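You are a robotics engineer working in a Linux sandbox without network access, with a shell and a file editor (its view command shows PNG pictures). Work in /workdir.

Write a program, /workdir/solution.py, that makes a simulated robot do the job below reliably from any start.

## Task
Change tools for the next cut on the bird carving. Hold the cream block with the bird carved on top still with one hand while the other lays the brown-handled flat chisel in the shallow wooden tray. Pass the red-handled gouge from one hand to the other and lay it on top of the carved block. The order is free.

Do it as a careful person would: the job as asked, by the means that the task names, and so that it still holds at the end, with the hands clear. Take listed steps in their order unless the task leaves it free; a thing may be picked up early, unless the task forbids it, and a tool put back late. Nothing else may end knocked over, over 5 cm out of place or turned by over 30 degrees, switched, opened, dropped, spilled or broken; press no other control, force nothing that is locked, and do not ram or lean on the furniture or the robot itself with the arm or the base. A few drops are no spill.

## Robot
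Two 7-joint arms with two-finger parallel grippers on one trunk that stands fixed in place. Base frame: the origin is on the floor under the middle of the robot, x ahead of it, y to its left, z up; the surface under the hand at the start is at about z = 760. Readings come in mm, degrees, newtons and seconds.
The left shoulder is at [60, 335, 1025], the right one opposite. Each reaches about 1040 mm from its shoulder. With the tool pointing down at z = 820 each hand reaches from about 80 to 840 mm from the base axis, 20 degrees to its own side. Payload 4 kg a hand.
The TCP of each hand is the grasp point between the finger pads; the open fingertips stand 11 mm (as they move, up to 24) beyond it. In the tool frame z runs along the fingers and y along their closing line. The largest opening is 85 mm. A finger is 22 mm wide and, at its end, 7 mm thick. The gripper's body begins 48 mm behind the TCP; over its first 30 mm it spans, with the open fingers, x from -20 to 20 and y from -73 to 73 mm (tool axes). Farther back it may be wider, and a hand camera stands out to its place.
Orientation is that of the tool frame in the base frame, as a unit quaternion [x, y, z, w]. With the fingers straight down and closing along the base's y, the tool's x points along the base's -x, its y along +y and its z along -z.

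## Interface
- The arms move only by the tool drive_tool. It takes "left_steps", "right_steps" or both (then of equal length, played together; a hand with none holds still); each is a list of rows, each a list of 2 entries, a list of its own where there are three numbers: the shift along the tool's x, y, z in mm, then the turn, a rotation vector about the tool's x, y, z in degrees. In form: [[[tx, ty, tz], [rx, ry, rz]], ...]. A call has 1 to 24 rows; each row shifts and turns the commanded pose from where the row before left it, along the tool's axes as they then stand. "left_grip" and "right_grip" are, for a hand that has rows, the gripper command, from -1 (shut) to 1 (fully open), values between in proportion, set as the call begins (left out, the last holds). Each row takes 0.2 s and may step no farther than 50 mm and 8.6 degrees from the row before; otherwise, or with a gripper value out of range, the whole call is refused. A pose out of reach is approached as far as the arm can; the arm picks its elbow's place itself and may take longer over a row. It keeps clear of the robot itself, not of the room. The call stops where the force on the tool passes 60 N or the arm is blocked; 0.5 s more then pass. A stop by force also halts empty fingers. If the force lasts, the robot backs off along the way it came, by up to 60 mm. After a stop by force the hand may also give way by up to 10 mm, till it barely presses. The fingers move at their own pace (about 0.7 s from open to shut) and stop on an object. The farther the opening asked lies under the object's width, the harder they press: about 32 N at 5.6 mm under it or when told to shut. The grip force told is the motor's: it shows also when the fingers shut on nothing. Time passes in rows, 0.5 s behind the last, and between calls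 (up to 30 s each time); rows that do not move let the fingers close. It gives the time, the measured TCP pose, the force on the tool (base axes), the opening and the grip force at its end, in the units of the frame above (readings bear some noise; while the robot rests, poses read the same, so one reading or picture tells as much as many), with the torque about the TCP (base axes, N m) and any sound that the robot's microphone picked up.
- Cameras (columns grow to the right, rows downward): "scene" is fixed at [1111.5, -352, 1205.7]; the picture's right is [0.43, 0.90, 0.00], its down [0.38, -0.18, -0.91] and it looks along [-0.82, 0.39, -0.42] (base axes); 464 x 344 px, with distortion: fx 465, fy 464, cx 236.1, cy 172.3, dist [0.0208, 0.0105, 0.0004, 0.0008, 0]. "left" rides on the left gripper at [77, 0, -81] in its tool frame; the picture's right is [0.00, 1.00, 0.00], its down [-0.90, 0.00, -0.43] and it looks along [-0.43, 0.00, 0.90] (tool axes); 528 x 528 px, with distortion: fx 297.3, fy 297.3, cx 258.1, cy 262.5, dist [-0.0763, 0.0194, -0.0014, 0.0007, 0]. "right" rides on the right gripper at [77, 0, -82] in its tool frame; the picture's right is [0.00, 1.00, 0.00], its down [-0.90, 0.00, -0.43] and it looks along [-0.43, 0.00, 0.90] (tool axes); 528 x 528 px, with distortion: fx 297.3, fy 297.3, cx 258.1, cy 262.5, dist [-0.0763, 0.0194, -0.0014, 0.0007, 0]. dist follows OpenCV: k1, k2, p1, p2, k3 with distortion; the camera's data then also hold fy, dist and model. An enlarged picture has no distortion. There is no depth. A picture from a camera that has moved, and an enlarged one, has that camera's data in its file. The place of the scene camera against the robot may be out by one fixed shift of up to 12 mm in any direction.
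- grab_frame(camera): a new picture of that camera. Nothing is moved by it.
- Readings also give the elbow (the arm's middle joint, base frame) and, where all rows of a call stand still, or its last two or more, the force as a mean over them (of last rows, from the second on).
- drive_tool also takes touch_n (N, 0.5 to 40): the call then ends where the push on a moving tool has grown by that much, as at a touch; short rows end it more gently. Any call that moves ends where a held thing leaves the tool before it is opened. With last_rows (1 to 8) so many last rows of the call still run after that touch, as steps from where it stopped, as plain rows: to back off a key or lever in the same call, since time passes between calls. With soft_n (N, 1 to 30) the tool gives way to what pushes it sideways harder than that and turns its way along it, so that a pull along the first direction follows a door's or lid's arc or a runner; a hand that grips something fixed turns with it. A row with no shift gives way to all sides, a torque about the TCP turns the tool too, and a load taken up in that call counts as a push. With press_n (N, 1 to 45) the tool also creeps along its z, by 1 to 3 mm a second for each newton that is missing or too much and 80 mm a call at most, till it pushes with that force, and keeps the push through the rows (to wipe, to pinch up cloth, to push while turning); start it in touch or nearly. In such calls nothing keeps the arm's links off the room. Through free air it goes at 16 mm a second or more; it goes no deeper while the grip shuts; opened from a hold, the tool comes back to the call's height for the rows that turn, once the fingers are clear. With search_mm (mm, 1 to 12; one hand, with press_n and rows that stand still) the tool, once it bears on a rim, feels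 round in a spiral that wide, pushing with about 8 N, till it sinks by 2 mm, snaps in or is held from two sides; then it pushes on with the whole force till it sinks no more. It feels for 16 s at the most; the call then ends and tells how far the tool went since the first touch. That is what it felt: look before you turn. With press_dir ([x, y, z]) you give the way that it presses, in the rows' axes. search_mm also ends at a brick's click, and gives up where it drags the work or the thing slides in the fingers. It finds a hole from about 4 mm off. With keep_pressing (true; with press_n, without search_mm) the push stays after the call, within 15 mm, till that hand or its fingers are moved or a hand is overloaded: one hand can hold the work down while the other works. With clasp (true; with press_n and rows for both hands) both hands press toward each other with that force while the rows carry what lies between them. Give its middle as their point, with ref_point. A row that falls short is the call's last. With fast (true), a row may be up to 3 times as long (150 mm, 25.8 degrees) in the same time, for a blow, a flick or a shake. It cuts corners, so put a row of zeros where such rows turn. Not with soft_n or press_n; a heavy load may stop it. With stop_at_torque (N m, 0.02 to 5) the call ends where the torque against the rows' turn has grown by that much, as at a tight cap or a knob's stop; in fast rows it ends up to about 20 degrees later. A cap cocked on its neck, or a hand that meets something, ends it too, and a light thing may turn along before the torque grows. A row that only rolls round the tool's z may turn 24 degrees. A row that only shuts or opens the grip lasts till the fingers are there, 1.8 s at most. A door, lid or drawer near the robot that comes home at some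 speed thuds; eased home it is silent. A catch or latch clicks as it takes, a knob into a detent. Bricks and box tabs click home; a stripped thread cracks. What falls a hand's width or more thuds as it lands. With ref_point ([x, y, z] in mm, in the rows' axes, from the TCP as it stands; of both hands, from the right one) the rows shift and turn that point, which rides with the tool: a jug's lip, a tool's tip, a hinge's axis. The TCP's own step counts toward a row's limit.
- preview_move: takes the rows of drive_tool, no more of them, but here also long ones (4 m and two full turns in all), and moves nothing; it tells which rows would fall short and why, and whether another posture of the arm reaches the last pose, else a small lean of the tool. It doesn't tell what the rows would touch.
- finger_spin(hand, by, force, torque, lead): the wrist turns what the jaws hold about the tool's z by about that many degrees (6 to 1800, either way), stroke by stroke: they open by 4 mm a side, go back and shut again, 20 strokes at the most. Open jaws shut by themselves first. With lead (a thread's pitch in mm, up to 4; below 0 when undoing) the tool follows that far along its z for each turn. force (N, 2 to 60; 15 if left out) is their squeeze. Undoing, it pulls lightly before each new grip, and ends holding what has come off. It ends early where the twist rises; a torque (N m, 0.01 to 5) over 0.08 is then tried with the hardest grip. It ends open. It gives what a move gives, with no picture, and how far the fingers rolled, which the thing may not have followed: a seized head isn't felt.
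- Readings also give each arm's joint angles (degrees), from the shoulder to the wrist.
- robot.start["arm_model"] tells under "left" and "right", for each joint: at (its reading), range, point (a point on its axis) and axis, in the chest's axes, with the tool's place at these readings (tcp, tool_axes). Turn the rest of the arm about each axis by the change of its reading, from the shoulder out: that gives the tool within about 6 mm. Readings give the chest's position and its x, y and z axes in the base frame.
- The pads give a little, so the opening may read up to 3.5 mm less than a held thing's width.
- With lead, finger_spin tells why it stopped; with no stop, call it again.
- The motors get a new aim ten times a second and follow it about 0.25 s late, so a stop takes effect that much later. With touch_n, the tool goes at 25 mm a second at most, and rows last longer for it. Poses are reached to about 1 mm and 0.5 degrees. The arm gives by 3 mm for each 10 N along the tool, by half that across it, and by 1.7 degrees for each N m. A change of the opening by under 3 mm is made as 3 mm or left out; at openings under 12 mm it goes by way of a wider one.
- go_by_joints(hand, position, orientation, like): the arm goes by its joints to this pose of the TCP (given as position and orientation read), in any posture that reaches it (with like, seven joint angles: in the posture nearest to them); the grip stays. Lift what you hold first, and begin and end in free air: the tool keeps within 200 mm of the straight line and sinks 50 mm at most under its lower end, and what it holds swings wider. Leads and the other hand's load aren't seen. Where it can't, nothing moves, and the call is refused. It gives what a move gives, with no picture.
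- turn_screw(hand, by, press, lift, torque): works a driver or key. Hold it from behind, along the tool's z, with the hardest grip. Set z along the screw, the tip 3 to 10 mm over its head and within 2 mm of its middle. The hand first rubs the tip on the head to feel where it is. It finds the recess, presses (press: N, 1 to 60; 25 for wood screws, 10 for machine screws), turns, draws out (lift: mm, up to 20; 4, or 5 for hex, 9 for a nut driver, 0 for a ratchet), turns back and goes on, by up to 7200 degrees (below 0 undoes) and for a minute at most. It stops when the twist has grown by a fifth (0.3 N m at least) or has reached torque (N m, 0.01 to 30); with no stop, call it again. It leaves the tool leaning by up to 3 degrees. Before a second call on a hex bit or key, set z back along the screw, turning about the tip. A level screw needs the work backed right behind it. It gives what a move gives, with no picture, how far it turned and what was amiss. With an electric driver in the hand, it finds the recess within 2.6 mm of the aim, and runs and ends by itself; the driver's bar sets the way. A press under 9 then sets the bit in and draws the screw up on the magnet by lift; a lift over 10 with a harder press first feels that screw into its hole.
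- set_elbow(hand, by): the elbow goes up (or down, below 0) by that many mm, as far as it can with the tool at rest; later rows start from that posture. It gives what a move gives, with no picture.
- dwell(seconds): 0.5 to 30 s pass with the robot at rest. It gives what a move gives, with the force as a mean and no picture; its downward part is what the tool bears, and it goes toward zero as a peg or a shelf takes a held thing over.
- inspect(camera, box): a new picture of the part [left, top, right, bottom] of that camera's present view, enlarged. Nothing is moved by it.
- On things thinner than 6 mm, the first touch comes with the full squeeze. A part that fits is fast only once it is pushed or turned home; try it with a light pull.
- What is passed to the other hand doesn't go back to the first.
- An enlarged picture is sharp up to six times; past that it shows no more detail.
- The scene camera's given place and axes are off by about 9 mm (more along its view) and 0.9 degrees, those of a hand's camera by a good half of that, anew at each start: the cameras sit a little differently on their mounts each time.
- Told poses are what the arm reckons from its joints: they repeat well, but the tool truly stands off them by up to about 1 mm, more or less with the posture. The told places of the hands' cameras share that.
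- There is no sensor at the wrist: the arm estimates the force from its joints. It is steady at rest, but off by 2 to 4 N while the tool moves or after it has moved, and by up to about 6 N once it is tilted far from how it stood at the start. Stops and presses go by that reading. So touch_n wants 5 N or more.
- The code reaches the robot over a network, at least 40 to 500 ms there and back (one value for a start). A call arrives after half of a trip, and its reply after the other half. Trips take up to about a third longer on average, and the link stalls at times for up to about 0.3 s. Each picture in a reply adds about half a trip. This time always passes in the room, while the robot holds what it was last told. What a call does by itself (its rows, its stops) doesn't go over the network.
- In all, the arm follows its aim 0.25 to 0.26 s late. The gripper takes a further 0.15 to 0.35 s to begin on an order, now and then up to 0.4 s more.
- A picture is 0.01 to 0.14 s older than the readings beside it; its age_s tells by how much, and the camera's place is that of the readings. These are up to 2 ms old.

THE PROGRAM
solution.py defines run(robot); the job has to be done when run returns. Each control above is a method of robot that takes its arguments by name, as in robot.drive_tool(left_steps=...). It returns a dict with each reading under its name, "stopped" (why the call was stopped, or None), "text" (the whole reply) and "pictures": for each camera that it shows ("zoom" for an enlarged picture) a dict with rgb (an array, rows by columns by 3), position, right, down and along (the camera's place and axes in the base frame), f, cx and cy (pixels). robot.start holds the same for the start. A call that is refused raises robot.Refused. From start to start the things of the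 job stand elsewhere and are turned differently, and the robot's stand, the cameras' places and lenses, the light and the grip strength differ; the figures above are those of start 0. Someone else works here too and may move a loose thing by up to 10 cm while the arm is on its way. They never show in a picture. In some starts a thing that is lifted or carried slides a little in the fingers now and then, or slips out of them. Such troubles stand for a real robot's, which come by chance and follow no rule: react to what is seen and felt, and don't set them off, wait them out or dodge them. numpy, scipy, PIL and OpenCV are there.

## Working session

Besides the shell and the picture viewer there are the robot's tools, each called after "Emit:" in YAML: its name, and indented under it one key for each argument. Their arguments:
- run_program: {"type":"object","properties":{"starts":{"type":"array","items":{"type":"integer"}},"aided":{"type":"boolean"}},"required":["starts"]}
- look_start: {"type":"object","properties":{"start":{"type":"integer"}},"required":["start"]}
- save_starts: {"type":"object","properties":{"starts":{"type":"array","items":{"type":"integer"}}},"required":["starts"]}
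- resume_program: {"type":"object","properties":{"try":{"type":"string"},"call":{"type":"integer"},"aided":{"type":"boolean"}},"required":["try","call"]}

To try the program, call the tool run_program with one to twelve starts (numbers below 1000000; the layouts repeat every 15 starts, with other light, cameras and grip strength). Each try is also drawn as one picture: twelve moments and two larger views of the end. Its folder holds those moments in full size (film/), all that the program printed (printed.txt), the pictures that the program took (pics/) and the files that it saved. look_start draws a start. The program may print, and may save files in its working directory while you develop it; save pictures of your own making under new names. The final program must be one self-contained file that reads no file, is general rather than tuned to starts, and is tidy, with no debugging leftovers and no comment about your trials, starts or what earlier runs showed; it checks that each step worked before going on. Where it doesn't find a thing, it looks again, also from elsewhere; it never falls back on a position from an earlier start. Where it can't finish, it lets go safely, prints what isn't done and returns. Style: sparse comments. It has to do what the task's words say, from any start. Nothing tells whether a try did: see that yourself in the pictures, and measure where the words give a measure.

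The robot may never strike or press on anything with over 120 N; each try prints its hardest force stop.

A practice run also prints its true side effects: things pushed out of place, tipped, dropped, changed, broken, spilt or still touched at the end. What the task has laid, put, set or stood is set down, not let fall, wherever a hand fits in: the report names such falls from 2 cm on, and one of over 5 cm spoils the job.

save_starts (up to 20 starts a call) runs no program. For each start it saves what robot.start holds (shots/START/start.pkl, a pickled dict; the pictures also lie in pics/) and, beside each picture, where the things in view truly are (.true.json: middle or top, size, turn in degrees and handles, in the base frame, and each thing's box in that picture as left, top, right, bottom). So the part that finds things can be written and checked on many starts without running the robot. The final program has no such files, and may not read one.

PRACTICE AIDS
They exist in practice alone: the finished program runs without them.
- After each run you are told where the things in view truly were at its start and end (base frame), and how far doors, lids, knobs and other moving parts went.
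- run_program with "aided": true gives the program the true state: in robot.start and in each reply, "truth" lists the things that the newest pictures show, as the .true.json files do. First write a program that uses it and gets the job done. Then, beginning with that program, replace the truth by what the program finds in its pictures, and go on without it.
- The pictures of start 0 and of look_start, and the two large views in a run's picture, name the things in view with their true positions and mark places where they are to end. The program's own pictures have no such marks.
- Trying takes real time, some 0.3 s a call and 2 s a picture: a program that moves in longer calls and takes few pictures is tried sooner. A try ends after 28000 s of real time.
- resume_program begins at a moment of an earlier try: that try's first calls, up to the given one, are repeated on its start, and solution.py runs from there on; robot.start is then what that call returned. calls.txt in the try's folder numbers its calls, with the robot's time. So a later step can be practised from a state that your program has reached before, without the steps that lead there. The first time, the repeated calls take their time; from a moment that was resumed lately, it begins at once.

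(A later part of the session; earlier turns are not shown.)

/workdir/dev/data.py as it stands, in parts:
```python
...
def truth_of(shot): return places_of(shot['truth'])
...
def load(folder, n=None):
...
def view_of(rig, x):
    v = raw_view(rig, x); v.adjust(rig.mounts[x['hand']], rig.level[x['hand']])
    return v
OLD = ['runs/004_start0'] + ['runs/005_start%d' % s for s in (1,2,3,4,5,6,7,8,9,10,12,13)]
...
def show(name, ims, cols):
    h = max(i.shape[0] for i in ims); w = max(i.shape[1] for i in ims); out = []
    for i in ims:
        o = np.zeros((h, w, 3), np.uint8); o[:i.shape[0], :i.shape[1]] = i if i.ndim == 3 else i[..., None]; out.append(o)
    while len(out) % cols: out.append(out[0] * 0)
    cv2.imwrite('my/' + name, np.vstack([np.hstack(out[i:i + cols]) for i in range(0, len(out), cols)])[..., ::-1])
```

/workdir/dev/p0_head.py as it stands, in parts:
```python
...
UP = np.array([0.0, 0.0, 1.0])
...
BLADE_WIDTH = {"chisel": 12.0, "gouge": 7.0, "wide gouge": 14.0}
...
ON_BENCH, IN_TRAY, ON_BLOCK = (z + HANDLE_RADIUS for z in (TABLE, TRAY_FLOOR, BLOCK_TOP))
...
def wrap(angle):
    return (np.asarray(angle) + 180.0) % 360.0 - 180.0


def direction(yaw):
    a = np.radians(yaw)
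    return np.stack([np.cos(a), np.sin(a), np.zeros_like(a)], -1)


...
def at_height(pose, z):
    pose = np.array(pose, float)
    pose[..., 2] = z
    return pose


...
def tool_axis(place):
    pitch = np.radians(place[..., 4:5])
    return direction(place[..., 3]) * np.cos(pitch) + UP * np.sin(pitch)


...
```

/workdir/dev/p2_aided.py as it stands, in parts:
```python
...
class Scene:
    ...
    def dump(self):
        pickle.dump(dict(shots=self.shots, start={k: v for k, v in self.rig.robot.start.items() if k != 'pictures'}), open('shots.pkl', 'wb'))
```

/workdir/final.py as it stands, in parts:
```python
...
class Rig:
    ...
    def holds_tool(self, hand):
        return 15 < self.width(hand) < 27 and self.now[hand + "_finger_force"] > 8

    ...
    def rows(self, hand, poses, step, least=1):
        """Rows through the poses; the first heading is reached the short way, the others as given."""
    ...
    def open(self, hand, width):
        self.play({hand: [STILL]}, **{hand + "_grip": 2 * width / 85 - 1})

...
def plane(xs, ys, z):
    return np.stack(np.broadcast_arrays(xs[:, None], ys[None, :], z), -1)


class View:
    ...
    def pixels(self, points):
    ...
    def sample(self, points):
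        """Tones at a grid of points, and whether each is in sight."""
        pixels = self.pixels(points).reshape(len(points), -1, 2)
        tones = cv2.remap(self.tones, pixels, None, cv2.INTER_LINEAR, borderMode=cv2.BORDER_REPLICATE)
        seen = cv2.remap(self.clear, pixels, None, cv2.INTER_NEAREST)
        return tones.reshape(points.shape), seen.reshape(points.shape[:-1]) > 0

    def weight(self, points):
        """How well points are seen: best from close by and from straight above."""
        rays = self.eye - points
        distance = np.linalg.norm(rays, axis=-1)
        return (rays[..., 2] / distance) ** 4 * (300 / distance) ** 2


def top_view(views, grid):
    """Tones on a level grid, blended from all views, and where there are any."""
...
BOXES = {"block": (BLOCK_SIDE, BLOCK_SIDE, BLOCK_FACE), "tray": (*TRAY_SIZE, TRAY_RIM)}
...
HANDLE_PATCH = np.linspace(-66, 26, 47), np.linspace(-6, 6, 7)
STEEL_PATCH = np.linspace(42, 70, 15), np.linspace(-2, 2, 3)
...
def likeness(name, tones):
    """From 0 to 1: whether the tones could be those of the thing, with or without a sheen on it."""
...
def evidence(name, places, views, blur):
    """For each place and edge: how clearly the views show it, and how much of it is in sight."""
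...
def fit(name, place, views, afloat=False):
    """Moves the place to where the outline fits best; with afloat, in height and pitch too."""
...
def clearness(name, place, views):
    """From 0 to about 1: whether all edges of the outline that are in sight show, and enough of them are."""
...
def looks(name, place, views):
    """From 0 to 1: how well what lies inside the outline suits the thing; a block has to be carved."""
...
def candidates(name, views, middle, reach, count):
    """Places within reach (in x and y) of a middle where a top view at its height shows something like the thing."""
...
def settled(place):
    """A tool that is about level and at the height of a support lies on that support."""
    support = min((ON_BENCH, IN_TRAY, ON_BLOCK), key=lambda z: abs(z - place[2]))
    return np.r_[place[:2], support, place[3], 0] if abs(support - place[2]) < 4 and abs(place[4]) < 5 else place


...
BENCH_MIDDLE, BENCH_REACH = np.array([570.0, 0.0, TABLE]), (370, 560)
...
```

Emit:
run_program:
  starts: [15,26]
  aided: true

```text
start 15: the program ran to its end; ended at 259 s after 143 calls; force stops 0; side effects: none; picture: runs/006_start15/film.png
truly, at the start (base frame, mm): carved bird block middle [655.0, -143.0, 791.0], turned -179.0 degrees; flat chisel middle [659.0, 71.0, 771.0], turned -25.0 degrees; tool tray top [479.0, -210.0, 765.0], turned 9.0 degrees; narrow gouge middle [450.0, 86.0, 771.0], turned -88.0 degrees; wide gouge middle [486.0, -255.0, 776.0], turned 11.0 degrees; tool tray middle [479.0, -210.0, 771.0], turned 9.0 degrees; rubber carving mat middle [680.0, -285.0, 761.0], turned -87.0 degrees; art brush middle [625.0, -500.0, 765.0], turned -87.0 degrees; amplifier power switch middle [779.0, -439.0, 823.0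], turned to -22.0 degrees (shut -22.0, open 22.0); wood chip middle [730.0, 26.0, 761.0], turned -91.0 degrees; source knob middle [782.0, -489.0, 822.0], turned to 0.0 degrees (shut 0.0, open 70.0); wood chip middle [740.0, 70.0, 761.0], turned -90.0 degrees; wood chip middle [747.0, 43.0, 761.0], turned -90.0 degrees; eraser middle [830.0, -330.0, 766.0], turned -70.0 degrees; amplifier middle [800.0, -500.0, 787.0], turned -90.0 degrees
truly, at the end (base frame, mm): carved bird block middle [655.0, -143.0, 791.0], turned -179.0 degrees; flat chisel middle [474.0, -193.0, 776.0], turned 9.0 degrees; tool tray top [479.0, -210.0, 765.0], turned 9.0 degrees; narrow gouge middle [672.0, -143.0, 832.0], turned 1.0 degrees; wide gouge middle [486.0, -255.0, 776.0], turned 11.0 degrees; tool tray middle [479.0, -210.0, 771.0], turned 9.0 degrees; sanding block middle [665.0, 385.0, 775.0], turned -10.0 degrees; art brush middle [625.0, -500.0, 765.0], turned -87.0 degrees; rubber carving mat middle [680.0, -285.0, 761.0], turned -87.0 degrees; source knob middle [782.0, -489.0, 822.0], turned to 0.0 degrees (shut 0.0, open 70.0)
truly, parts that move: amplifier power switch turns from -22 (shut) to 22 (open) degrees: -22 at the start, -22 to -22 on the way, -22 at the end; source knob turns from 0 (shut) to 70 (open) degrees: 0 at the start, 0 to 0 on the way, 0 at the end; control key slides from 0 (shut) to 3 (open) mm: -0 at the start, -0 to -0 on the way, -0 at the end; function key slides from 0 (shut) to 3 (open) mm: -0 at the start, -0 to -0 on the way, -0 at the end; alt key slides from 0 (shut) to 3 (open) mm: -0 at the start, -0 to -0 on the way, -0 at the end; shift key slides from 0 (shut) to 3 (open) mm: -0 at the start, -0 to -0 on the way, -0 at the end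; volume knob turns from 0 (shut) to 270 (open) degrees: 0 at the start, 0 to 0 on the way, 0 at the end
With the gouge: the left hand did not get there: stopped in row 4 (left hand): the held thing left the tool; the commanded pose is now the measured one.

start 26: the program ran to its end; ended at 248 s after 110 calls; force stops 0; side effects: none; picture: runs/006_start26/film.png
truly, at the start (base frame, mm): carved bird block middle [753.0, -178.0, 791.0], turned 178.0 degrees; flat chisel middle [609.0, -29.0, 771.0], turned -25.0 degrees; tool tray top [401.0, -161.0, 765.0], turned -4.0 degrees; narrow gouge middle [449.0, 213.0, 771.0], turned -82.0 degrees; sanding block middle [615.0, 285.0, 775.0], turned -10.0 degrees; wide gouge middle [398.0, -206.0, 776.0], turned -2.0 degrees; tool tray middle [401.0, -161.0, 771.0], turned -4.0 degrees; wood chip middle [690.0, -30.0, 761.0], turned -90.0 degrees; wood chip middle [680.0, -74.0, 761.0], turned -91.0 degrees; rubber carving mat middle [630.0, -385.0, 761.0], turned -87.0 degrees; control key middle [815.0, 262.0, 776.0], slid to -0.0 (shut 0.0, open 3.0); function key middle [827.0, 242.0, 776.0], slid to -0.0 (shut 0.0, open 3.0); alt key middle [840.0, 222.0, 776.0], slid to -0.0 (shut 0.0, open 3.0); shift key middle [836.0, 264.0, 778.0], slid to -0.0 (shut 0.0, open 3.0); letter z key middle [852.0, 238.0, 778.0], slid to -0.0 (shut 0.0, open 3.0); caps lock key middle [849.0, 278.0, 779.0], slid to -0.0 (shut 0.0, open 3.0)
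truly, at the end (base frame, mm): carved bird block middle [750.0, -178.0, 791.0], turned 177.0 degrees; flat chisel middle [402.0, -144.0, 776.0], turned -5.0 degrees; tool tray top [401.0, -161.0, 765.0], turned -4.0 degrees; narrow gouge middle [772.0, -179.0, 832.0], turned -4.0 degrees; wide gouge middle [398.0, -206.0, 776.0], turned -2.0 degrees; sanding block middle [615.0, 285.0, 775.0], turned -10.0 degrees; rubber carving mat middle [630.0, -385.0, 761.0], turned -87.0 degrees; tool tray middle [401.0, -161.0, 771.0], turned -4.0 degrees; art brush middle [575.0, -600.0, 765.0], turned -87.0 degrees; amplifier power switch middle [729.0, -539.0, 823.0], turned to -22.0 degrees (shut -22.0, open 22.0); source knob middle [732.0, -589.0, 822.0], turned to 0.0 degrees (shut 0.0, open 70.0)
truly, parts that move: control key slides from 0 (shut) to 3 (open) mm: -0 at the start, -0 to -0 on the way, -0 at the end; function key slides from 0 (shut) to 3 (open) mm: -0 at the start, -0 to -0 on the way, -0 at the end; alt key slides from 0 (shut) to 3 (open) mm: -0 at the start, -0 to -0 on the way, -0 at the end; shift key slides from 0 (shut) to 3 (open) mm: -0 at the start, -0 to -0 on the way, -0 at the end; letter z key slides from 0 (shut) to 3 (open) mm: -0 at the start, -0 to -0 on the way, -0 at the end; caps lock key slides from 0 (shut) to 3 (open) mm: -0 at the start, -0 to -0 on the way, -0 at the end; amplifier power switch turns from -22 (shut) to 22 (open) degrees: -22 at the start, -22 to -22 on the way, -22 at the end; source knob turns from 0 (shut) to 70 (open) degrees: 0 at the start, 0 to 0 on the way, 0 at the end
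```

```bash
cd /workdir; cat runs/006_start15/log.txt; echo; cat runs/006_start26/log.txt
```

```text
calibrate {'left': array([ 0.1, -1. ,  2.6, -2.2,  9.7, -3.4]), 'right': array([ 5.2,  3.1, -6.4,  2.1, -1.2, -2.6])} (1.0s)
tour t 24.3 shots 12 (1.3s)
search block q 0.95 [ 654.5 -145.4  818.     1.2    0. ] err [0.6 2.4 0.  0.2 0. ] (1.5s)
search tray q 0.94 [ 479.2 -211.8  782.     9.2    0. ] err [-0.1 -1.8  0.   0.2  0. ] (2.7s)
search wide gouge q 0.83 [ 486.7 -256.2  777.5   11.2    0. ] err [ 0.5 -1.3  1.5  0.2  0. ] (3.4s)
search chisel q 0.82 [658.9  69.1 771.5 335.   -1. ] err [ 0.7 -1.8  0.5  0.  -1. ] (11.2s)
search gouge q 0.92 [450.   84.  770.5 272.4   0. ] err [ 2.  -0.  -0.5  0.4  0. ] (9.2s)
plan_chisel holder right hold [ 652.2 -149.4  845.8   60.   -12. ] 1.05 grip [-12.  180.   12.   16.9] 0.81 late False lift 832 (0.5s)
check block q 0.94 [ 654.5 -144.4  818.     1.2    0. ] err [0.6 1.4 0.  0.2 0. ] shot 12 (0.2s)
check block q 0.84 [ 654.4 -143.9  818.     1.2    0. ] err [0.6 0.9 0.  0.2 0. ] shot 13 (0.2s)
   stopped drive_tool stopped in row 9 (right hand): the force on the tool changed by as much as was asked; the commanded pose now lies on the row's line, as far along as the tool got t 67.6
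feel right touched True at [ 652.9 -149.   846.    59.8  -11.8] aim [ 652.2 -148.4  831.8   60.   -12. ] width 40.0 (0.0s)
keep_holding 13.8 N (0.0s)
check chisel q 0.69 [659.2  69.6 770.5 335.4   0. ] err [ 0.8 -1.2 -0.5  0.4  0. ] shot 14 (1.1s)
check chisel q 0.43 [659.6  69.4 770.5 335.4   0. ] err [ 1.3 -1.2 -0.5  0.4  0. ] shot 15 (1.1s)
feel left touched False at [646.4  74.8 786.8 155.5  12.2] aim [645.5  75.8 787.1 515.4  12. ] width 48.5 (0.0s)
in_hand chisel [-12.  180.   12.   16.9] -> [-12.  180.   12.   16.9] [ 475.5 -194.1  816.2 -351.1    0.1] err [ 1.4 -0.3  2.2 -0.1  0.1] shot 16 (0.0s)
check tray q 0.78 [ 479.5 -210.7  782.     9.2    0. ] err [ 0.4 -0.8  0.   0.2  0. ] shot 16 (0.5s)
keep_holding 13.7 N (0.0s)
   stopped drive_tool stopped in row 11 (left hand): the force on the tool changed by as much as was asked; the commanded pose now lies on the row's line, as far along as the tool got t 91.2
feel left touched True at [ 461.2 -195.9  795.1 -170.6   11.8] aim [ 461.4 -196.4  782.1  189.2   12. ] width 21.2 (0.0s)
   stopped drive_tool stopped in row 2 (right hand): the held thing left the tool; the commanded pose is now the measured one t 95.8
tour t 129.3 shots 29 (0.3s)
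search block q 0.95 [ 654.5 -145.4  818.     1.2    0. ] err [0.6 2.4 0.  0.2 0. ] (0.0s)
search tray q 0.95 [ 479.2 -211.8  782.     9.2    0. ] err [-0.1 -1.8  0.   0.2  0. ] (0.0s)
search wide gouge q 0.83 [ 486.7 -256.2  777.5   11.2   -1. ] err [ 0.5 -1.3  1.5  0.2 -1. ] (0.3s)
search chisel q 0.74 [ 473.9 -194.9  775.5    9.2    0. ] err [-0.4 -1.8 -0.5  0.2  0. ] (0.3s)
search gouge q 0.92 [450.   84.  770.5 272.4   0. ] err [ 2.  -0.  -0.5  0.4  0. ] (0.3s)
plan_pass giver left grip [ 9.   0.  18.  17.8] 0.85 at [494.5  50.  831.9 360.   18. ] take [-55.  180.   24.   18.6] 0.85 (1.8s)
check gouge q 0.90 [450.   84.5 770.5 272.    0. ] err [ 1.5 -0.  -0.5  0.   0. ] shot 29 (1.1s)
check gouge q 0.81 [450.5  85.  770.5 272.    0. ] err [ 1.   0.5 -0.5  0.   0. ] shot 30 (1.1s)
feel left touched False at [451.1  70.8 787.9 -87.7  18.2] aim [451.   70.5 787.4 272.   18. ] width 48.5 (0.0s)
   stopped drive_tool stopped in row 4 (left hand): the held thing left the tool; the commanded pose is now the measured one t 150.0
recover t 163.1 (0.0s)
tour t 180.8 shots 43 (0.3s)
search block q 0.95 [ 654.5 -145.4  818.     1.2    0. ] err [0.6 2.4 0.  0.2 0. ] (0.0s)
search tray q 0.95 [ 479.2 -211.8  782.     9.2    0. ] err [-0.1 -1.8  0.   0.2  0. ] (0.0s)
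search wide gouge q 0.83 [ 486.7 -256.2  777.5   11.2   -1. ] err [ 0.5 -1.3  1.5  0.2 -1. ] (0.3s)
search chisel q 0.74 [ 473.9 -194.9  775.5    9.2    0. ] err [-0.4 -1.8 -0.5  0.2  0. ] (0.3s)
search gouge q 0.92 [451.5  84.6 770.5 272.8   0. ] err [ 1.5  0.5 -0.5 -0.2  0. ] (0.3s)
plan_pass giver left grip [ 9.   0.  18.  17.8] 0.85 at [494.5  50.  831.9 360.   18. ] take [-55.  180.   24.   18.6] 0.85 (1.9s)
check gouge q 0.90 [451.   85.  770.5 272.4   0. ] err [ 1.  -0.  -0.5 -0.6  0. ] shot 43 (1.1s)
check gouge q 0.82 [451.5  85.6 770.5 272.4   0. ] err [ 0.5  0.5 -0.5 -0.6  0. ] shot 44 (1.1s)
feel left touched False at [452.3  70.9 787.3 -87.8  18.1] aim [452.1  71.1 787.4 272.4  18. ] width 48.5 (0.0s)
in_hand gouge [ 9.   0.  18.  17.8] -> [ 8.6  0.  17.  19. ] [480.   50.1 813.7   0.1  -1.1] err [-0.  -0.9  1.7  0.1 -1.1] shot 46 (0.0s)
feel right touched False at [ 417.7   50.1  831.8 -179.6   23.3] aim [417.4  49.9 831.9 180.1  22.9] width 47.9 (0.0s)
in_hand gouge [-55.4 180.   24.   18.6] -> [-51.4 180.   24.   18.6] [ 662.7 -145.5  866.6 -358.6   -0.1] err [-3.3 -0.4  1.6  0.4 -0.1] shot 47 (0.0s)
check block q 0.74 [ 655.5 -144.4  818.     0.8    0. ] err [-0.4  1.4  0.  -0.2  0. ] shot 47 (0.2s)
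   stopped drive_tool stopped in row 10 (right hand): the force on the tool changed by as much as was asked; the commanded pose now lies on the row's line, as far along as the tool got t 234.8
feel right touched True at [ 608.6 -144.5  852.  -178.7   23.8] aim [ 608.5 -145.6  839.5 -178.6   24. ] width 21.2 (0.0s)
tour t 258.9 shots 60 (0.3s)
search block q 0.89 [ 654.5 -145.5  818.     1.2    0. ] err [0.6 2.4 0.  0.2 0. ] (0.0s)
search tray q 0.95 [ 479.2 -211.8  782.     9.2    0. ] err [-0.1 -1.8  0.   0.2  0. ] (0.0s)
search wide gouge q 0.84 [ 486.7 -256.2  777.5   11.2   -1. ] err [ 0.5 -1.3  1.5  0.2 -1. ] (0.3s)
search chisel q 0.73 [ 473.9 -194.9  775.5    9.2    0. ] err [-0.4 -1.8 -0.5  0.2  0. ] (0.3s)
search gouge q 0.87 [ 671.5 -144.6  834.5 -358.6   -5. ] err [-0.6 -1.5  2.5  0.4 -5. ] (0.3s)
end t 258.9 cpu 47

calibrate {'left': array([ 3.8, -2.8, -6.1, -6.4,  3.6,  5.3]), 'right': array([  2.1,  -5.7,  -4.4, -11. ,   3.6,   0.2])} (1.0s)
tour t 27.7 shots 12 (1.3s)
search block q 0.96 [ 753.  -178.   818.    -2.4    0. ] err [ 0.  -0.   0.  -0.4  0. ] (1.5s)
search tray q 0.96 [ 402.1 -161.   782.   175.8    0. ] err [ 1.1  0.1  0.  -0.2  0. ] (2.8s)
search wide gouge q 0.86 [ 399.1 -206.5  775.5   -2.     0. ] err [ 1.1 -0.4 -0.5  0.   0. ] (3.5s)
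search chisel q 0.55 [609.3 -28.5 771.5 334.2  -2. ] err [ 0.1  0.6  0.5 -0.8 -2. ] (11.3s)
search gouge q 0.89 [450.  214.  772.5 278.    0. ] err [-0.9  1.1  1.5  0.   0. ] (9.7s)
plan_chisel holder right hold [ 748.4 -186.   846.6   60.   -25. ] 0.97 grip [-12.  180.   12.   16.9] 0.88 late False lift 832 (0.8s)
check block q 0.89 [ 754.  -177.9  818.    -2.4    0. ] err [-1.  -0.1  0.  -0.4  0. ] shot 12 (0.2s)
check block q 0.83 [ 753.  -177.9  818.    -3.2    0. ] err [ 0.  -0.1  0.  -1.2  0. ] shot 13 (0.2s)
   stopped drive_tool stopped in row 10 (right hand): the force on the tool changed by as much as was asked; the commanded pose now lies on the row's line, as far along as the tool got t 72.8
feel right touched True at [ 750.8 -186.5  845.6   60.1  -25. ] aim [ 749.4 -186.   832.6   60.   -25. ] width 39.7 (0.0s)
keep_holding 15.0 N (0.0s)
check chisel q 0.66 [609.7 -28.  770.5 335.4   0. ] err [ 0.2  1.2 -0.5  0.4  0. ] shot 14 (1.1s)
check chisel q 0.43 [610.  -28.  770.5 335.4   0. ] err [ 0.5  1.4 -0.5  0.4  0. ] shot 15 (1.1s)
feel left touched False at [595.8 -21.  786.9 155.4  11.7] aim [595.9 -21.5 787.1 515.4  12. ] width 48.3 (0.0s)
in_hand chisel [-12.  180.   12.   16.9] -> [-13.  180.   12.   16.9] [ 404.7 -143.9  814.8   -4.     0.1] err [0.7 0.2 0.8 1.  0.1] shot 16 (0.0s)
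check tray q 0.78 [ 402.3 -159.5  782.   175.8    0. ] err [ 1.1  1.6  0.  -0.2  0. ] shot 16 (0.6s)
keep_holding 15.1 N (0.0s)
   stopped drive_tool stopped in row 10 (left hand): the force on the tool changed by as much as was asked; the commanded pose now lies on the row's line, as far along as the tool got t 99.0
feel left touched True at [ 386.9 -141.2  794.7  175.7   12.1] aim [ 387.  -141.7  782.1  535.8   12. ] width 21.1 (0.0s)
tour t 142.1 shots 29 (0.3s)
search block q 0.96 [ 750.5 -177.8  818.    -3.2    0. ] err [-0.5 -0.2  0.  -0.2  0. ] (0.0s)
search tray q 0.96 [ 402.1 -160.9  782.   175.8    0. ] err [ 1.1  0.1  0.  -0.2  0. ] (0.0s)
search wide gouge q 0.86 [ 399.1 -206.5  775.5   -2.     0. ] err [ 1.1 -0.4 -0.5  0.   0. ] (0.3s)
search chisel q 0.57 [ 402.4 -143.3  775.5  355.     0. ] err [ 0.4  0.8 -0.5  0.   0. ] (11.4s)
search gouge q 0.89 [449.5 213.9 771.5 278.    0. ] err [-0.9  0.6  0.5  0.   0. ] (0.3s)
plan_pass giver left grip [ 9.   0.  18.  17.8] 0.88 at [492.6 157.2 831.9 390.   18. ] take [-55.  180.   24.   18.6] 0.81 (1.6s)
check gouge q 0.84 [449.4 213.9 770.5 278.    0. ] err [-0.8  0.5 -0.5  0.   0. ] shot 29 (1.0s)
check gouge q 0.72 [449.4 214.3 770.5 278.4   0. ] err [-1.3  0.6 -0.5  0.4  0. ] shot 30 (1.1s)
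feel left touched False at [451.3 199.6 786.9 -81.4  17.6] aim [451.5 200.  787.4 278.4  18. ] width 48.0 (0.0s)
in_hand gouge [ 9.   0.  18.  17.8] -> [13.9  0.  12.  21.4] [475.2 147.3 812.8  30.2  -6.2] err [-6.8 -0.3  0.8  0.2 -6.2] shot 32 (0.1s)
feel right touched False at [ 427.1  120.   836.1 -149.9   17.9] aim [427.3 119.4 836.  210.2  17.8] width 47.7 (0.0s)
in_hand gouge [-50.1 180.   24.   18.6] -> [-50.1 180.   24.   18.6] [ 757.3 -179.3  866.1   -3.3    0. ] err [-6.7  0.2 -0.9  0.7  0. ] shot 33 (0.0s)
check block q 0.68 [ 750.  -177.7  818.    -3.6    0. ] err [ 0.  -0.3  0.  -0.6  0. ] shot 33 (0.2s)
   stopped drive_tool stopped in row 10 (right hand): the force on the tool changed by as much as was asked; the commanded pose now lies on the row's line, as far along as the tool got t 214.9
feel right touched True at [ 704.3 -175.5  853.5  176.7   24. ] aim [ 704.4 -175.1  839.5  176.7   24. ] width 21.1 (0.0s)
tour t 246.5 shots 46 (0.3s)
search block q 0.85 [ 750.5 -177.3  818.    -2.8    0. ] err [-0.4 -0.8  0.   0.2  0. ] (0.0s)
search tray q 0.96 [ 401.7 -160.9  782.   175.8    0. ] err [ 0.6  0.1  0.  -0.2  0. ] (0.0s)
search wide gouge q 0.86 [ 399.1 -206.5  775.5   -2.     0. ] err [ 1.1 -0.4 -0.5  0.   0. ] (0.3s)
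search chisel q 0.54 [ 402.4 -143.3  775.5  355.4    0. ] err [ 0.4  0.8 -0.5  0.4  0. ] (11.7s)
search gouge q 0.90 [ 771.9 -179.   832.5   -4.1   -4. ] err [-0.1 -0.   0.5 -0.1 -4. ] (0.3s)
end t 246.5 cpu 64
```

View /workdir/runs/006_start26/film.png

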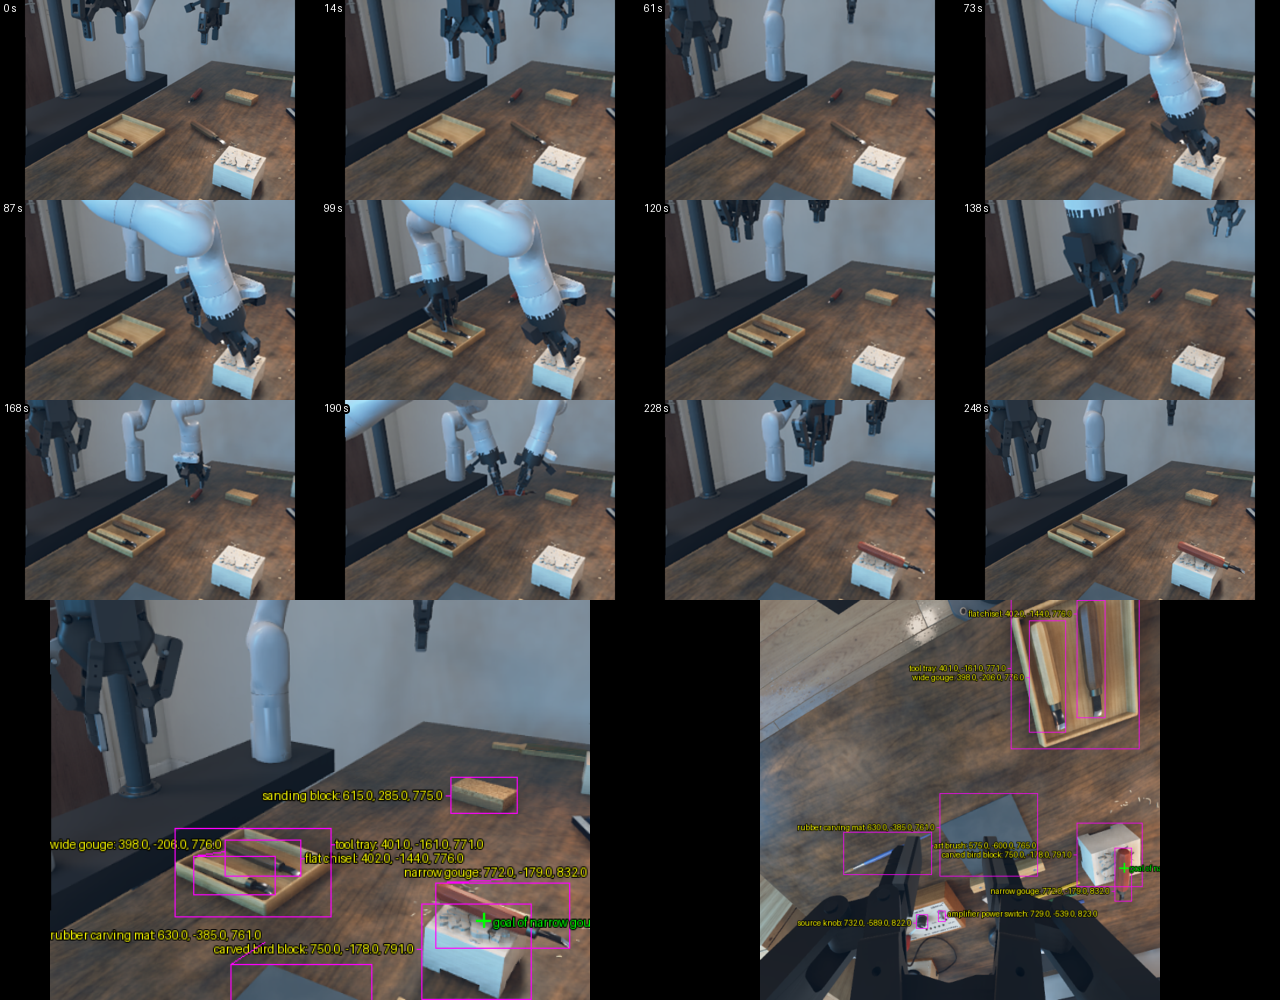

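```bash
cd /workdir && cat >> dev/data.py <<'EOF'
def overlay(view, name, places, pad=60, size=500):
    rgb = view.picture['rgb']; pts = []
    for p in places:
        pts.append(view.pixels((box_outline if name in BOXES else tool_outline)(name, p[None], view.eye)[0][0].reshape(-1, 3)))
    lo = np.clip(np.vstack(pts).min(0) - pad, 0, 500).astype(int); hi = np.clip(np.vstack(pts).max(0) + pad, lo + 20, 528).astype(int)
    k = size / (hi - lo).max()
    im = np.where(view.clear[..., None] > 0, rgb, rgb // 2 + np.uint8([0, 0, 60]))[lo[1]:hi[1], lo[0]:hi[0]]
    im = cv2.resize(im, None, fx=k, fy=k, interpolation=cv2.INTER_CUBIC)
    for P, c in zip(pts, ((0, 255, 0), (255, 0, 255), (0, 255, 255))):
        for u in P: cv2.circle(im, tuple(int(round(x)) for x in (u - lo + .5) * k - .5), 1, c, -1)
    return im
def parts(name, place, views):
    clear, sight = (r[0] for r in evidence(name, place[None], views, 1.0))
    out = 'edges %s sight %s clearness %.2f looks %.2f' % (clear.round(2).tolist(), sight.round(2).tolist(), clearness(name, place, views), looks(name, place, views))
    if name not in BOXES:
        def inside(along, across): return top_view(views, place[:3] + plane(along, across, 0.0) @ [tool_axis(place), direction(place[3] + 90), UP])
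        (h, seen), (s, ss) = inside(*HANDLE_PATCH), inside(*STEEL_PATCH); rows = h[seen.all(1)]
        if len(rows) > 2:
            r = lambda a: np.float64(a).round(2).tolist()
            out += ' like %.2f handle %s sd %s steel %s' % (likeness(name, rows).mean(), r(rows.mean((0, 1))), r(rows.std(0).mean(0)), r(np.median(s[ss], 0)) if ss.any() else None)
    return out
EOF
cat > dev/t12.py <<'EOF'
exec(open('/workdir/dev/data.py').read())
rig, shots = load('runs/006_start26')
ims = []
for idx in (list(range(12)), [14], [15], list(range(17, 29))):
    views = [view_of(rig, shots[i]) for i in idx]; T = {}
    for i in idx: T.update(truth_of(shots[i]))
    p = fit('chisel', settled(T['chisel']), views); print(idx[0], parts('chisel', p, views))
    v = max(views, key=lambda v: v.weight(p[:3]) * v.sample(p[None, None, :3])[1].sum()); ims.append(overlay(v, 'chisel', [p], 30, 450))
for i in (31, 32):
    v = view_of(rig, shots[i]); t = truth_of(shots[i])['gouge']
    ims.append(overlay(v, 'gouge', [t, np.array([475.2, 147.3, 812.8, 30.2, -6.2])], 30, 450))
show('a.png', ims, 3)
EOF
python dev/t12.py
```

```text
0 edges [0.75, 0.8, 0.7, 0.82, 0.89, 0.93, 0.91] sight [1.0, 1.0, 1.0, 1.0, 1.0, 1.0, 1.0] clearness 0.83 looks 0.69 like 0.77 handle [0.21, 0.04, -0.01] sd [0.04, 0.02, 0.03] steel [-0.19, -0.22, -0.21]
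14 edges [0.88, 0.83, 0.76, 0.79, 0.88, 0.9, 0.87] sight [1.0, 1.0, 1.0, 1.0, 1.0, 1.0, 1.0] clearness 0.84 looks 0.80 like 0.84 handle [0.03, 0.06, 0.01] sd [0.03, 0.02, 0.02] steel [-0.11, -0.31, -0.28]
15 edges [0.84, 0.81, 0.68, 0.7, 0.81, 0.86, 0.2] sight [1.0, 1.0, 1.0, 1.0, 1.0, 1.0, 1.0] clearness 0.65 looks 0.64 like 0.83 handle [0.02, 0.04, -0.01] sd [0.05, 0.04, 0.04] steel [0.17, -0.26, -0.26]
17 edges [0.88, 0.78, 0.76, 0.81, 0.95, 0.97, 0.89] sight [1.0, 1.0, 1.0, 1.0, 1.0, 1.0, 1.0] clearness 0.86 looks 0.68 like 0.70 handle [0.0, 0.01, -0.04] sd [0.02, 0.01, 0.01] steel [-0.42, -0.21, -0.21]
```

View /workdir/my/a.png

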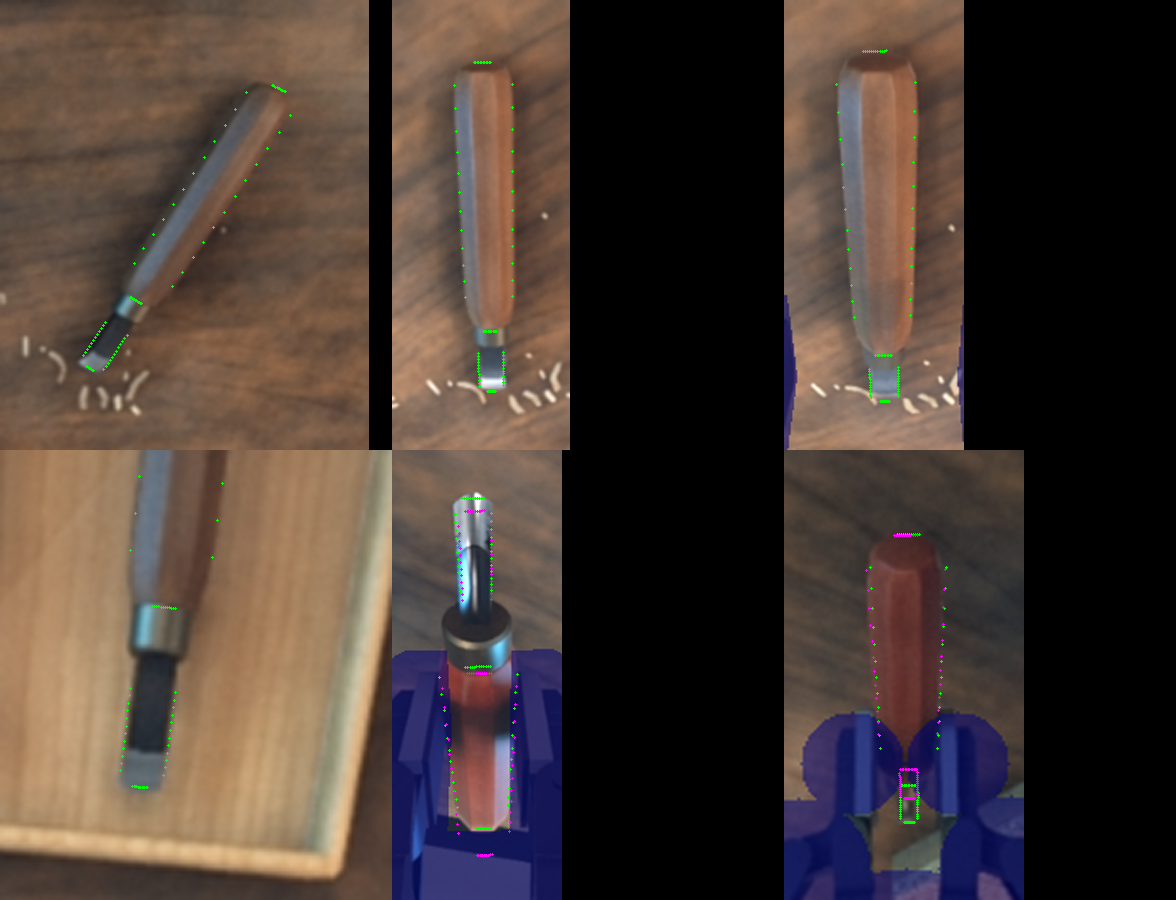

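```bash
cd /workdir && cat > dev/t13.py <<'EOF'
# collect true and false tool candidates of the surveys
exec(open('/workdir/dev/data.py').read())
out = {}
for r in sys.argv[2:]:
    r = r if '/' in r else OLD[int(r)]
    rig, shots = load(r)
    views = [view_of(rig, x) for x in shots[:rig.n]]
    T = {}
    for x in shots[:rig.n]: T.update(truth_of(x))
    for name in ('chisel', 'gouge'):
        areas = [(at_height(BENCH_MIDDLE, ON_BENCH), BENCH_REACH, 14), (at_height(T['tray'], IN_TRAY + 4), (170, 170), 4), (at_height(T['block'], ON_BLOCK), (170, 170), 4)]
        out[r, name] = (T[name], [fit(name, g, views, True) for a in areas for g in candidates(name, views, *a)])
pickle.dump(out, open(sys.argv[1], 'wb'))
EOF
(OMP_NUM_THREADS=1 python dev/t13.py my/c0.pkl 0 1 2 3 4 5 6 runs/006_start15 & OMP_NUM_THREADS=1 python dev/t13.py my/c1.pkl 7 8 9 10 11 12 runs/006_start26; wait)
cat > dev/t14.py <<'EOF'
exec(open('/workdir/dev/data.py').read())
C = {}
for f in sorted(glob.glob('my/c[0-9].pkl')): C.update(pickle.load(open(f, 'rb')))
name = sys.argv[1]; rows = []; trues = []
for (r, n), (t, places) in C.items():
    if n != name: continue
    rig, shots = load(r); views = [view_of(rig, x) for x in shots[:rig.n]]
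    best = 0
    for k, p in enumerate(places):
        q = clearness(name, p, views) * looks(name, p, views)
        if np.linalg.norm(p[:2] - t[:2]) < 8 and abs(wrap(p[3] - t[3])) < 10:
            if q > best: best, row = q, (q, r, k, parts(name, p, views))
        elif q > 0.25:
            v = max(views, key=lambda v: v.weight(p[:3]) * v.sample(p[:3] + np.array([[[-60.], [0], [60]]]) * tool_axis(p))[1].all())
            rows.append((q, r, k, p, np.linalg.norm(p[:2] - t[:2]), parts(name, p, views), overlay(v, name, [p], 25, 300)))
    trues.append(row)
for x in sorted(trues)[:6]: print('TRUE %.2f' % x[0], *x[1:])
rows.sort(key=lambda x: -x[0])
for x in rows[:12]: print('%.2f' % x[0], *x[1:4], '%.0f' % x[4], x[5])
show('a.png', [x[-1] for x in rows[:12]], 4)
EOF
python dev/t14.py chisel
```

```text
TRUE 0.55 runs/006_start26 7 edges [0.82, 0.79, 0.7, 0.82, 0.88, 0.92, 0.91] sight [1.0, 1.0, 1.0, 1.0, 1.0, 1.0, 1.0] clearness 0.83 looks 0.66 like 0.76 handle [0.21, 0.04, -0.01] sd [0.04, 0.03, 0.03] steel [-0.21, -0.22, -0.21]
TRUE 0.59 runs/005_start13 7 edges [0.78, 0.8, 0.66, 0.84, 0.9, 0.93, 0.93] sight [1.0, 1.0, 1.0, 1.0, 1.0, 1.0, 1.0] clearness 0.83 looks 0.71 like 0.76 handle [0.11, 0.04, -0.01] sd [0.03, 0.02, 0.02] steel [-0.23, -0.23, -0.21]
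TRUE 0.64 runs/005_start6 3 edges [0.77, 0.82, 0.61, 0.82, 0.89, 0.92, 0.95] sight [1.0, 1.0, 1.0, 1.0, 1.0, 1.0, 1.0] clearness 0.82 looks 0.79 like 0.83 handle [0.1, 0.04, -0.0] sd [0.04, 0.02, 0.02] steel [-0.3, -0.25, -0.22]
TRUE 0.71 runs/005_start5 1 edges [0.72, 0.79, 0.6, 0.77, 0.85, 0.91, 0.91] sight [1.0, 1.0, 1.0, 1.0, 1.0, 1.0, 1.0] clearness 0.79 looks 0.90 like 0.95 handle [0.19, 0.07, 0.03] sd [0.03, 0.02, 0.02] steel [-0.14, -0.2, -0.18]
TRUE 0.72 runs/005_start10 2 edges [0.75, 0.78, 0.56, 0.77, 0.92, 0.93, 0.93] sight [1.0, 1.0, 1.0, 1.0, 1.0, 1.0, 1.0] clearness 0.79 looks 0.90 like 0.95 handle [0.19, 0.08, 0.04] sd [0.03, 0.02, 0.02] steel [-0.21, -0.23, -0.2]
TRUE 0.76 runs/005_start12 1 edges [0.74, 0.8, 0.62, 0.81, 0.92, 0.94, 0.97] sight [1.0, 1.0, 1.0, 1.0, 1.0, 1.0, 1.0] clearness 0.82 looks 0.93 like 0.96 handle [0.13, 0.09, 0.04] sd [0.02, 0.01, 0.01] steel [-0.09, -0.18, -0.17]
0.51 runs/005_start6 16 [ 368.2 -229.4  791.5  170.     1. ] 277 edges [0.24, 0.96, 0.78, 0.25, 0.69, 0.97, 0.98] sight [1.0, 1.0, 1.0, 1.0, 1.0, 1.0, 1.0] clearness 0.60 looks 0.85 like 0.91 handle [0.03, 0.13, 0.18] sd [0.06, 0.01, 0.02] steel [-0.53, -0.02, -0.07]
0.49 runs/005_start13 1 [ 776.2 -528.4  766.5  358.6    4. ] 527 edges [0.48, 0.9, 0.81, 0.55, 0.56, 0.4, 0.61] sight [1.0, 1.0, 1.0, 1.0, 1.0, 1.0, 1.0] clearness 0.59 looks 0.82 like 0.98 handle [-0.12, 0.28, 0.16] sd [0.1, 0.02, 0.02] steel [-0.02, 0.09, 0.05]
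0.48 runs/005_start6 5 [224.5 246.  771.5 271.6   4. ] 433 edges [0.46, 0.7, 0.07, 0.61, 0.3, 0.75, 0.9] sight [1.0, 1.0, 1.0, 1.0, 1.0, 1.0, 1.0] clearness 0.48 looks 0.99 like 1.00 handle [0.17, 0.04, 0.05] sd [0.03, 0.01, 0.01] steel [-0.26, -0.2, -0.19]
0.46 runs/005_start4 6 [551.9  25.  772.5 334.   -2. ] 8 edges [0.68, 0.72, 0.18, -0.0, 0.86, 0.89, 0.9] sight [1.0, 1.0, 1.0, 1.0, 1.0, 1.0, 1.0] clearness 0.51 looks 0.90 like 1.00 handle [0.15, 0.08, 0.03] sd [0.06, 0.02, 0.02] steel [-0.13, -0.17, -0.17]
0.44 runs/005_start8 9 [ 702.5 -537.5  776.5  270.8    0. ] 566 edges [0.79, 0.54, 0.89, 0.0, 0.0, 0.0, 0.0] sight [1.0, 1.0, 1.0, 0.0, 0.0, 0.0, 0.0] clearness 0.60 looks 0.73 like 0.94 handle [-0.04, 0.08, 0.15] sd [0.04, 0.03, 0.01] steel None
0.44 runs/005_start1 7 [ 270.6 -149.3  783.5  164.8    4. ] 363 edges [0.64, 0.36, 0.86, 0.77, 0.51, 0.24, 0.8] sight [1.0, 1.0, 1.0, 1.0, 1.0, 1.0, 1.0] clearness 0.55 looks 0.80 like 0.88 handle [0.07, 0.04, 0.12] sd [0.08, 0.02, 0.01] steel [-0.31, -0.19, -0.19]
0.43 runs/005_start10 14 [307.5  41.  769.5 194.6   4. ] 261 edges [0.68, 0.63, 0.65, 0.8, 0.85, 0.95, 0.95] sight [1.0, 1.0, 1.0, 1.0, 1.0, 1.0, 1.0] clearness 0.78 looks 0.55 like 0.65 handle [0.26, 0.07, 0.15] sd [0.1, 0.02, 0.03] steel [0.29, -0.23, -0.17]
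0.42 runs/005_start13 8 [ 725.9 -519.6  792.5  181.2   12. ] 504 edges [0.71, 0.9, 0.6, 0.53, 0.21, 0.24, 0.42] sight [1.0, 1.0, 1.0, 1.0, 1.0, 1.0, 1.0] clearness 0.46 looks 0.91 like 0.96 handle [-0.11, 0.29, 0.17] sd [0.03, 0.02, 0.01] steel [-0.2, 0.07, 0.06]
0.41 runs/005_start6 12 [221.5 -25.5 763.5 269.6   4. ] 338 edges [0.44, 0.64, 0.42, 0.52, 0.61, 0.35, 0.35] sight [1.0, 1.0, 1.0, 1.0, 1.0, 1.0, 1.0] clearness 0.46 looks 0.89 like 0.93 handle [0.27, -0.02, -0.01] sd [0.06, 0.01, 0.01] steel [-0.27, -0.24, -0.22]
0.41 runs/005_start1 15 [ 269.1 -152.9  781.5  168.8    0. ] 366 edges [0.5, 0.49, 0.86, 0.87, 0.38, 0.17, 0.85] sight [1.0, 1.0, 1.0, 1.0, 1.0, 1.0, 1.0] clearness 0.52 looks 0.79 like 0.92 handle [0.03, 0.04, 0.11] sd [0.11, 0.02, 0.02] steel [-0.14, -0.18, -0.17]
0.40 runs/005_start6 7 [550.4 -25.  772.5 334.4  -1. ] 9 edges [0.7, 0.8, 0.25, -0.06, 0.88, 0.89, 0.93] sight [1.0, 1.0, 1.0, 1.0, 1.0, 1.0, 1.0] clearness 0.55 looks 0.73 like 0.86 handle [0.1, 0.05, 0.0] sd [0.07, 0.03, 0.03] steel [-0.31, -0.25, -0.2]
0.37 runs/005_start12 11 [ 874.6 -252.9  772.5  277.     4. ] 347 edges [0.6, 0.57, 0.28, 0.64, 0.99, 0.82, 0.65] sight [1.0, 1.0, 1.0, 1.0, 1.0, 1.0, 1.0] clearness 0.62 looks 0.60 like 0.96 handle [0.06, 0.05, 0.03] sd [0.11, 0.04, 0.06] steel [0.05, -0.38, -0.53]
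```

View /workdir/my/a.png

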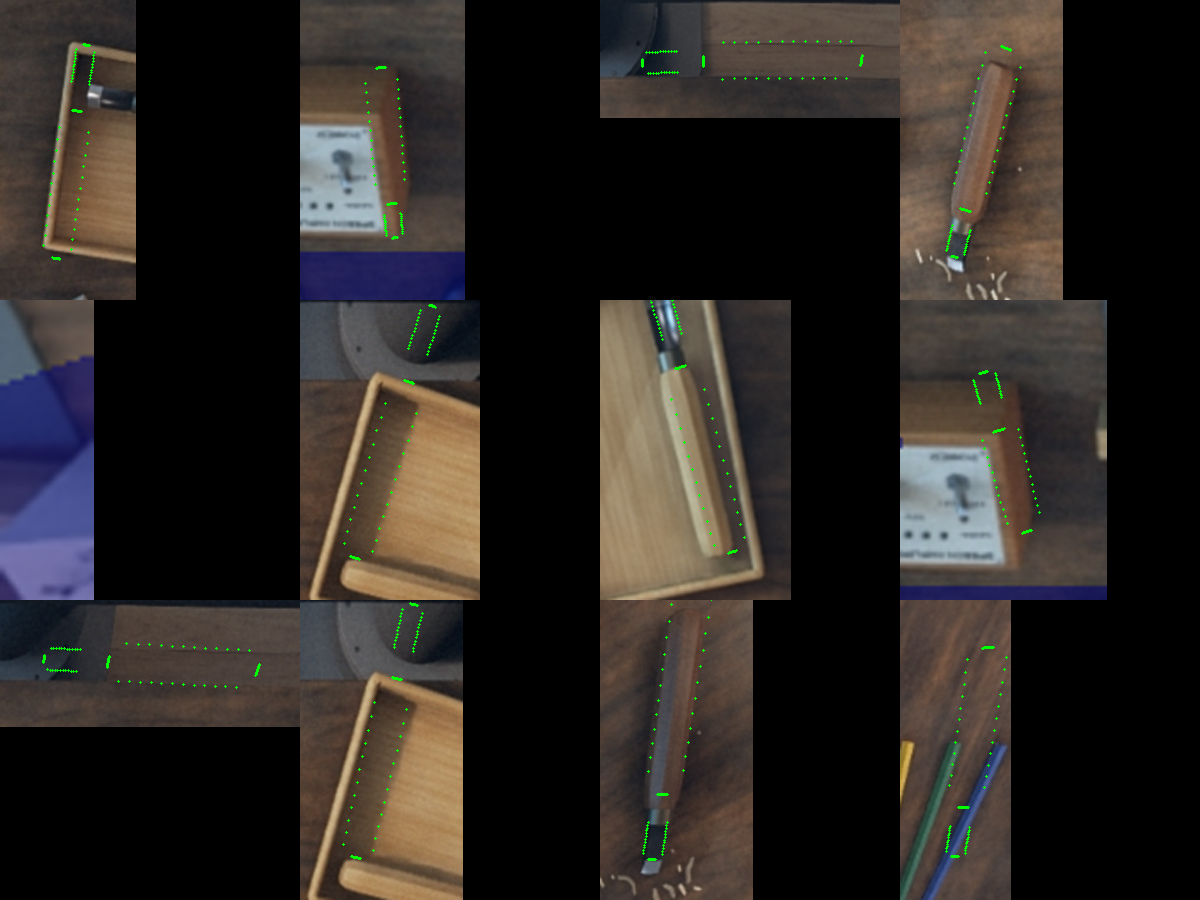

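```bash
cd /workdir && cat > dev/t15.py <<'EOF'
exec(open('/workdir/dev/data.py').read())
np.set_printoptions(precision=2)
S = {}
for r in OLD + ['runs/006_start15', 'runs/006_start26']:
    rig, shots = load(r)
    for i, x in enumerate(shots):
        v = view_of(rig, x); T = truth_of(x)
        for name in BLADE_WIDTH:
            if name not in T: continue
            t = settled(T[name])
            if t[2] not in (ON_BENCH, IN_TRAY, ON_BLOCK) or v.weight(t[:3]) < 0.25 or rig.holds_tool('left') or rig.holds_tool('right'): continue
            def inside(along, across): return top_view([v], t[:3] + plane(along, across, 0.0) @ [tool_axis(t), direction(t[3] + 90), UP])
            (h, seen), (s, ss) = inside(*HANDLE_PATCH), inside(*STEEL_PATCH)
            if seen.mean() < .95 or ss.mean() < .95: continue
            m = h[seen].mean(0)
            S.setdefault((name, t[2]), []).append(np.r_[m, m[1] - m[2], m - s[ss].mean(0)])
for k, a in sorted(S.items()):
    a = np.array(a); print(k, len(a)); print(np.percentile(a, [0, 3, 50, 97, 100], axis=0))
EOF
python dev/t15.py
```

```text
('chisel', np.float64(770.5)) 88
[[-0.14 -0.09 -0.11  0.01 -0.35  0.12  0.07]
 [-0.09 -0.08 -0.1   0.02 -0.18  0.15  0.1 ]
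 [ 0.04  0.06  0.01  0.06  0.16  0.33  0.24]
 [ 0.23  0.17  0.1   0.08  0.52  0.42  0.31]
 [ 0.24  0.18  0.11  0.08  0.54  0.45  0.32]]
('chisel', np.float64(775.5)) 45
[[-0.23 -0.09 -0.12  0.03 -0.41  0.08  0.05]
 [-0.13 -0.06 -0.1   0.03 -0.29  0.11  0.06]
 [-0.02  0.07  0.02  0.05  0.3   0.25  0.18]
 [ 0.07  0.18  0.09  0.08  0.52  0.35  0.26]
 [ 0.1   0.19  0.1   0.1   0.52  0.36  0.28]]
('gouge', np.float64(770.5)) 96
[[-0.25  0.26 -0.15  0.38 -0.23  0.42  0.05]
 [-0.13  0.3  -0.12  0.4  -0.19  0.49  0.07]
 [ 0.03  0.43 -0.04  0.47  0.19  0.64  0.15]
 [ 0.23  0.54  0.02  0.53  0.57  0.78  0.21]
 [ 0.28  0.56  0.05  0.54  0.64  0.82  0.23]]
('gouge', np.float64(832.5)) 15
[[-0.05  0.37 -0.07  0.38  0.    0.5   0.08]
 [-0.05  0.38 -0.07  0.38  0.01  0.5   0.09]
 [ 0.01  0.44 -0.03  0.48  0.12  0.68  0.15]
 [ 0.2   0.53  0.05  0.52  0.47  0.76  0.26]
 [ 0.24  0.53  0.06  0.53  0.47  0.76  0.26]]
('wide gouge', np.float64(775.5)) 87
[[ 0.35 -0.06  0.05 -0.2  -0.08  0.1   0.23]
 [ 0.42 -0.02  0.09 -0.15  0.39  0.14  0.25]
 [ 0.55  0.05  0.18 -0.13  0.74  0.24  0.36]
 [ 0.66  0.14  0.26 -0.11  0.98  0.31  0.43]
 [ 0.72  0.14  0.27 -0.06  1.08  0.36  0.48]]
```

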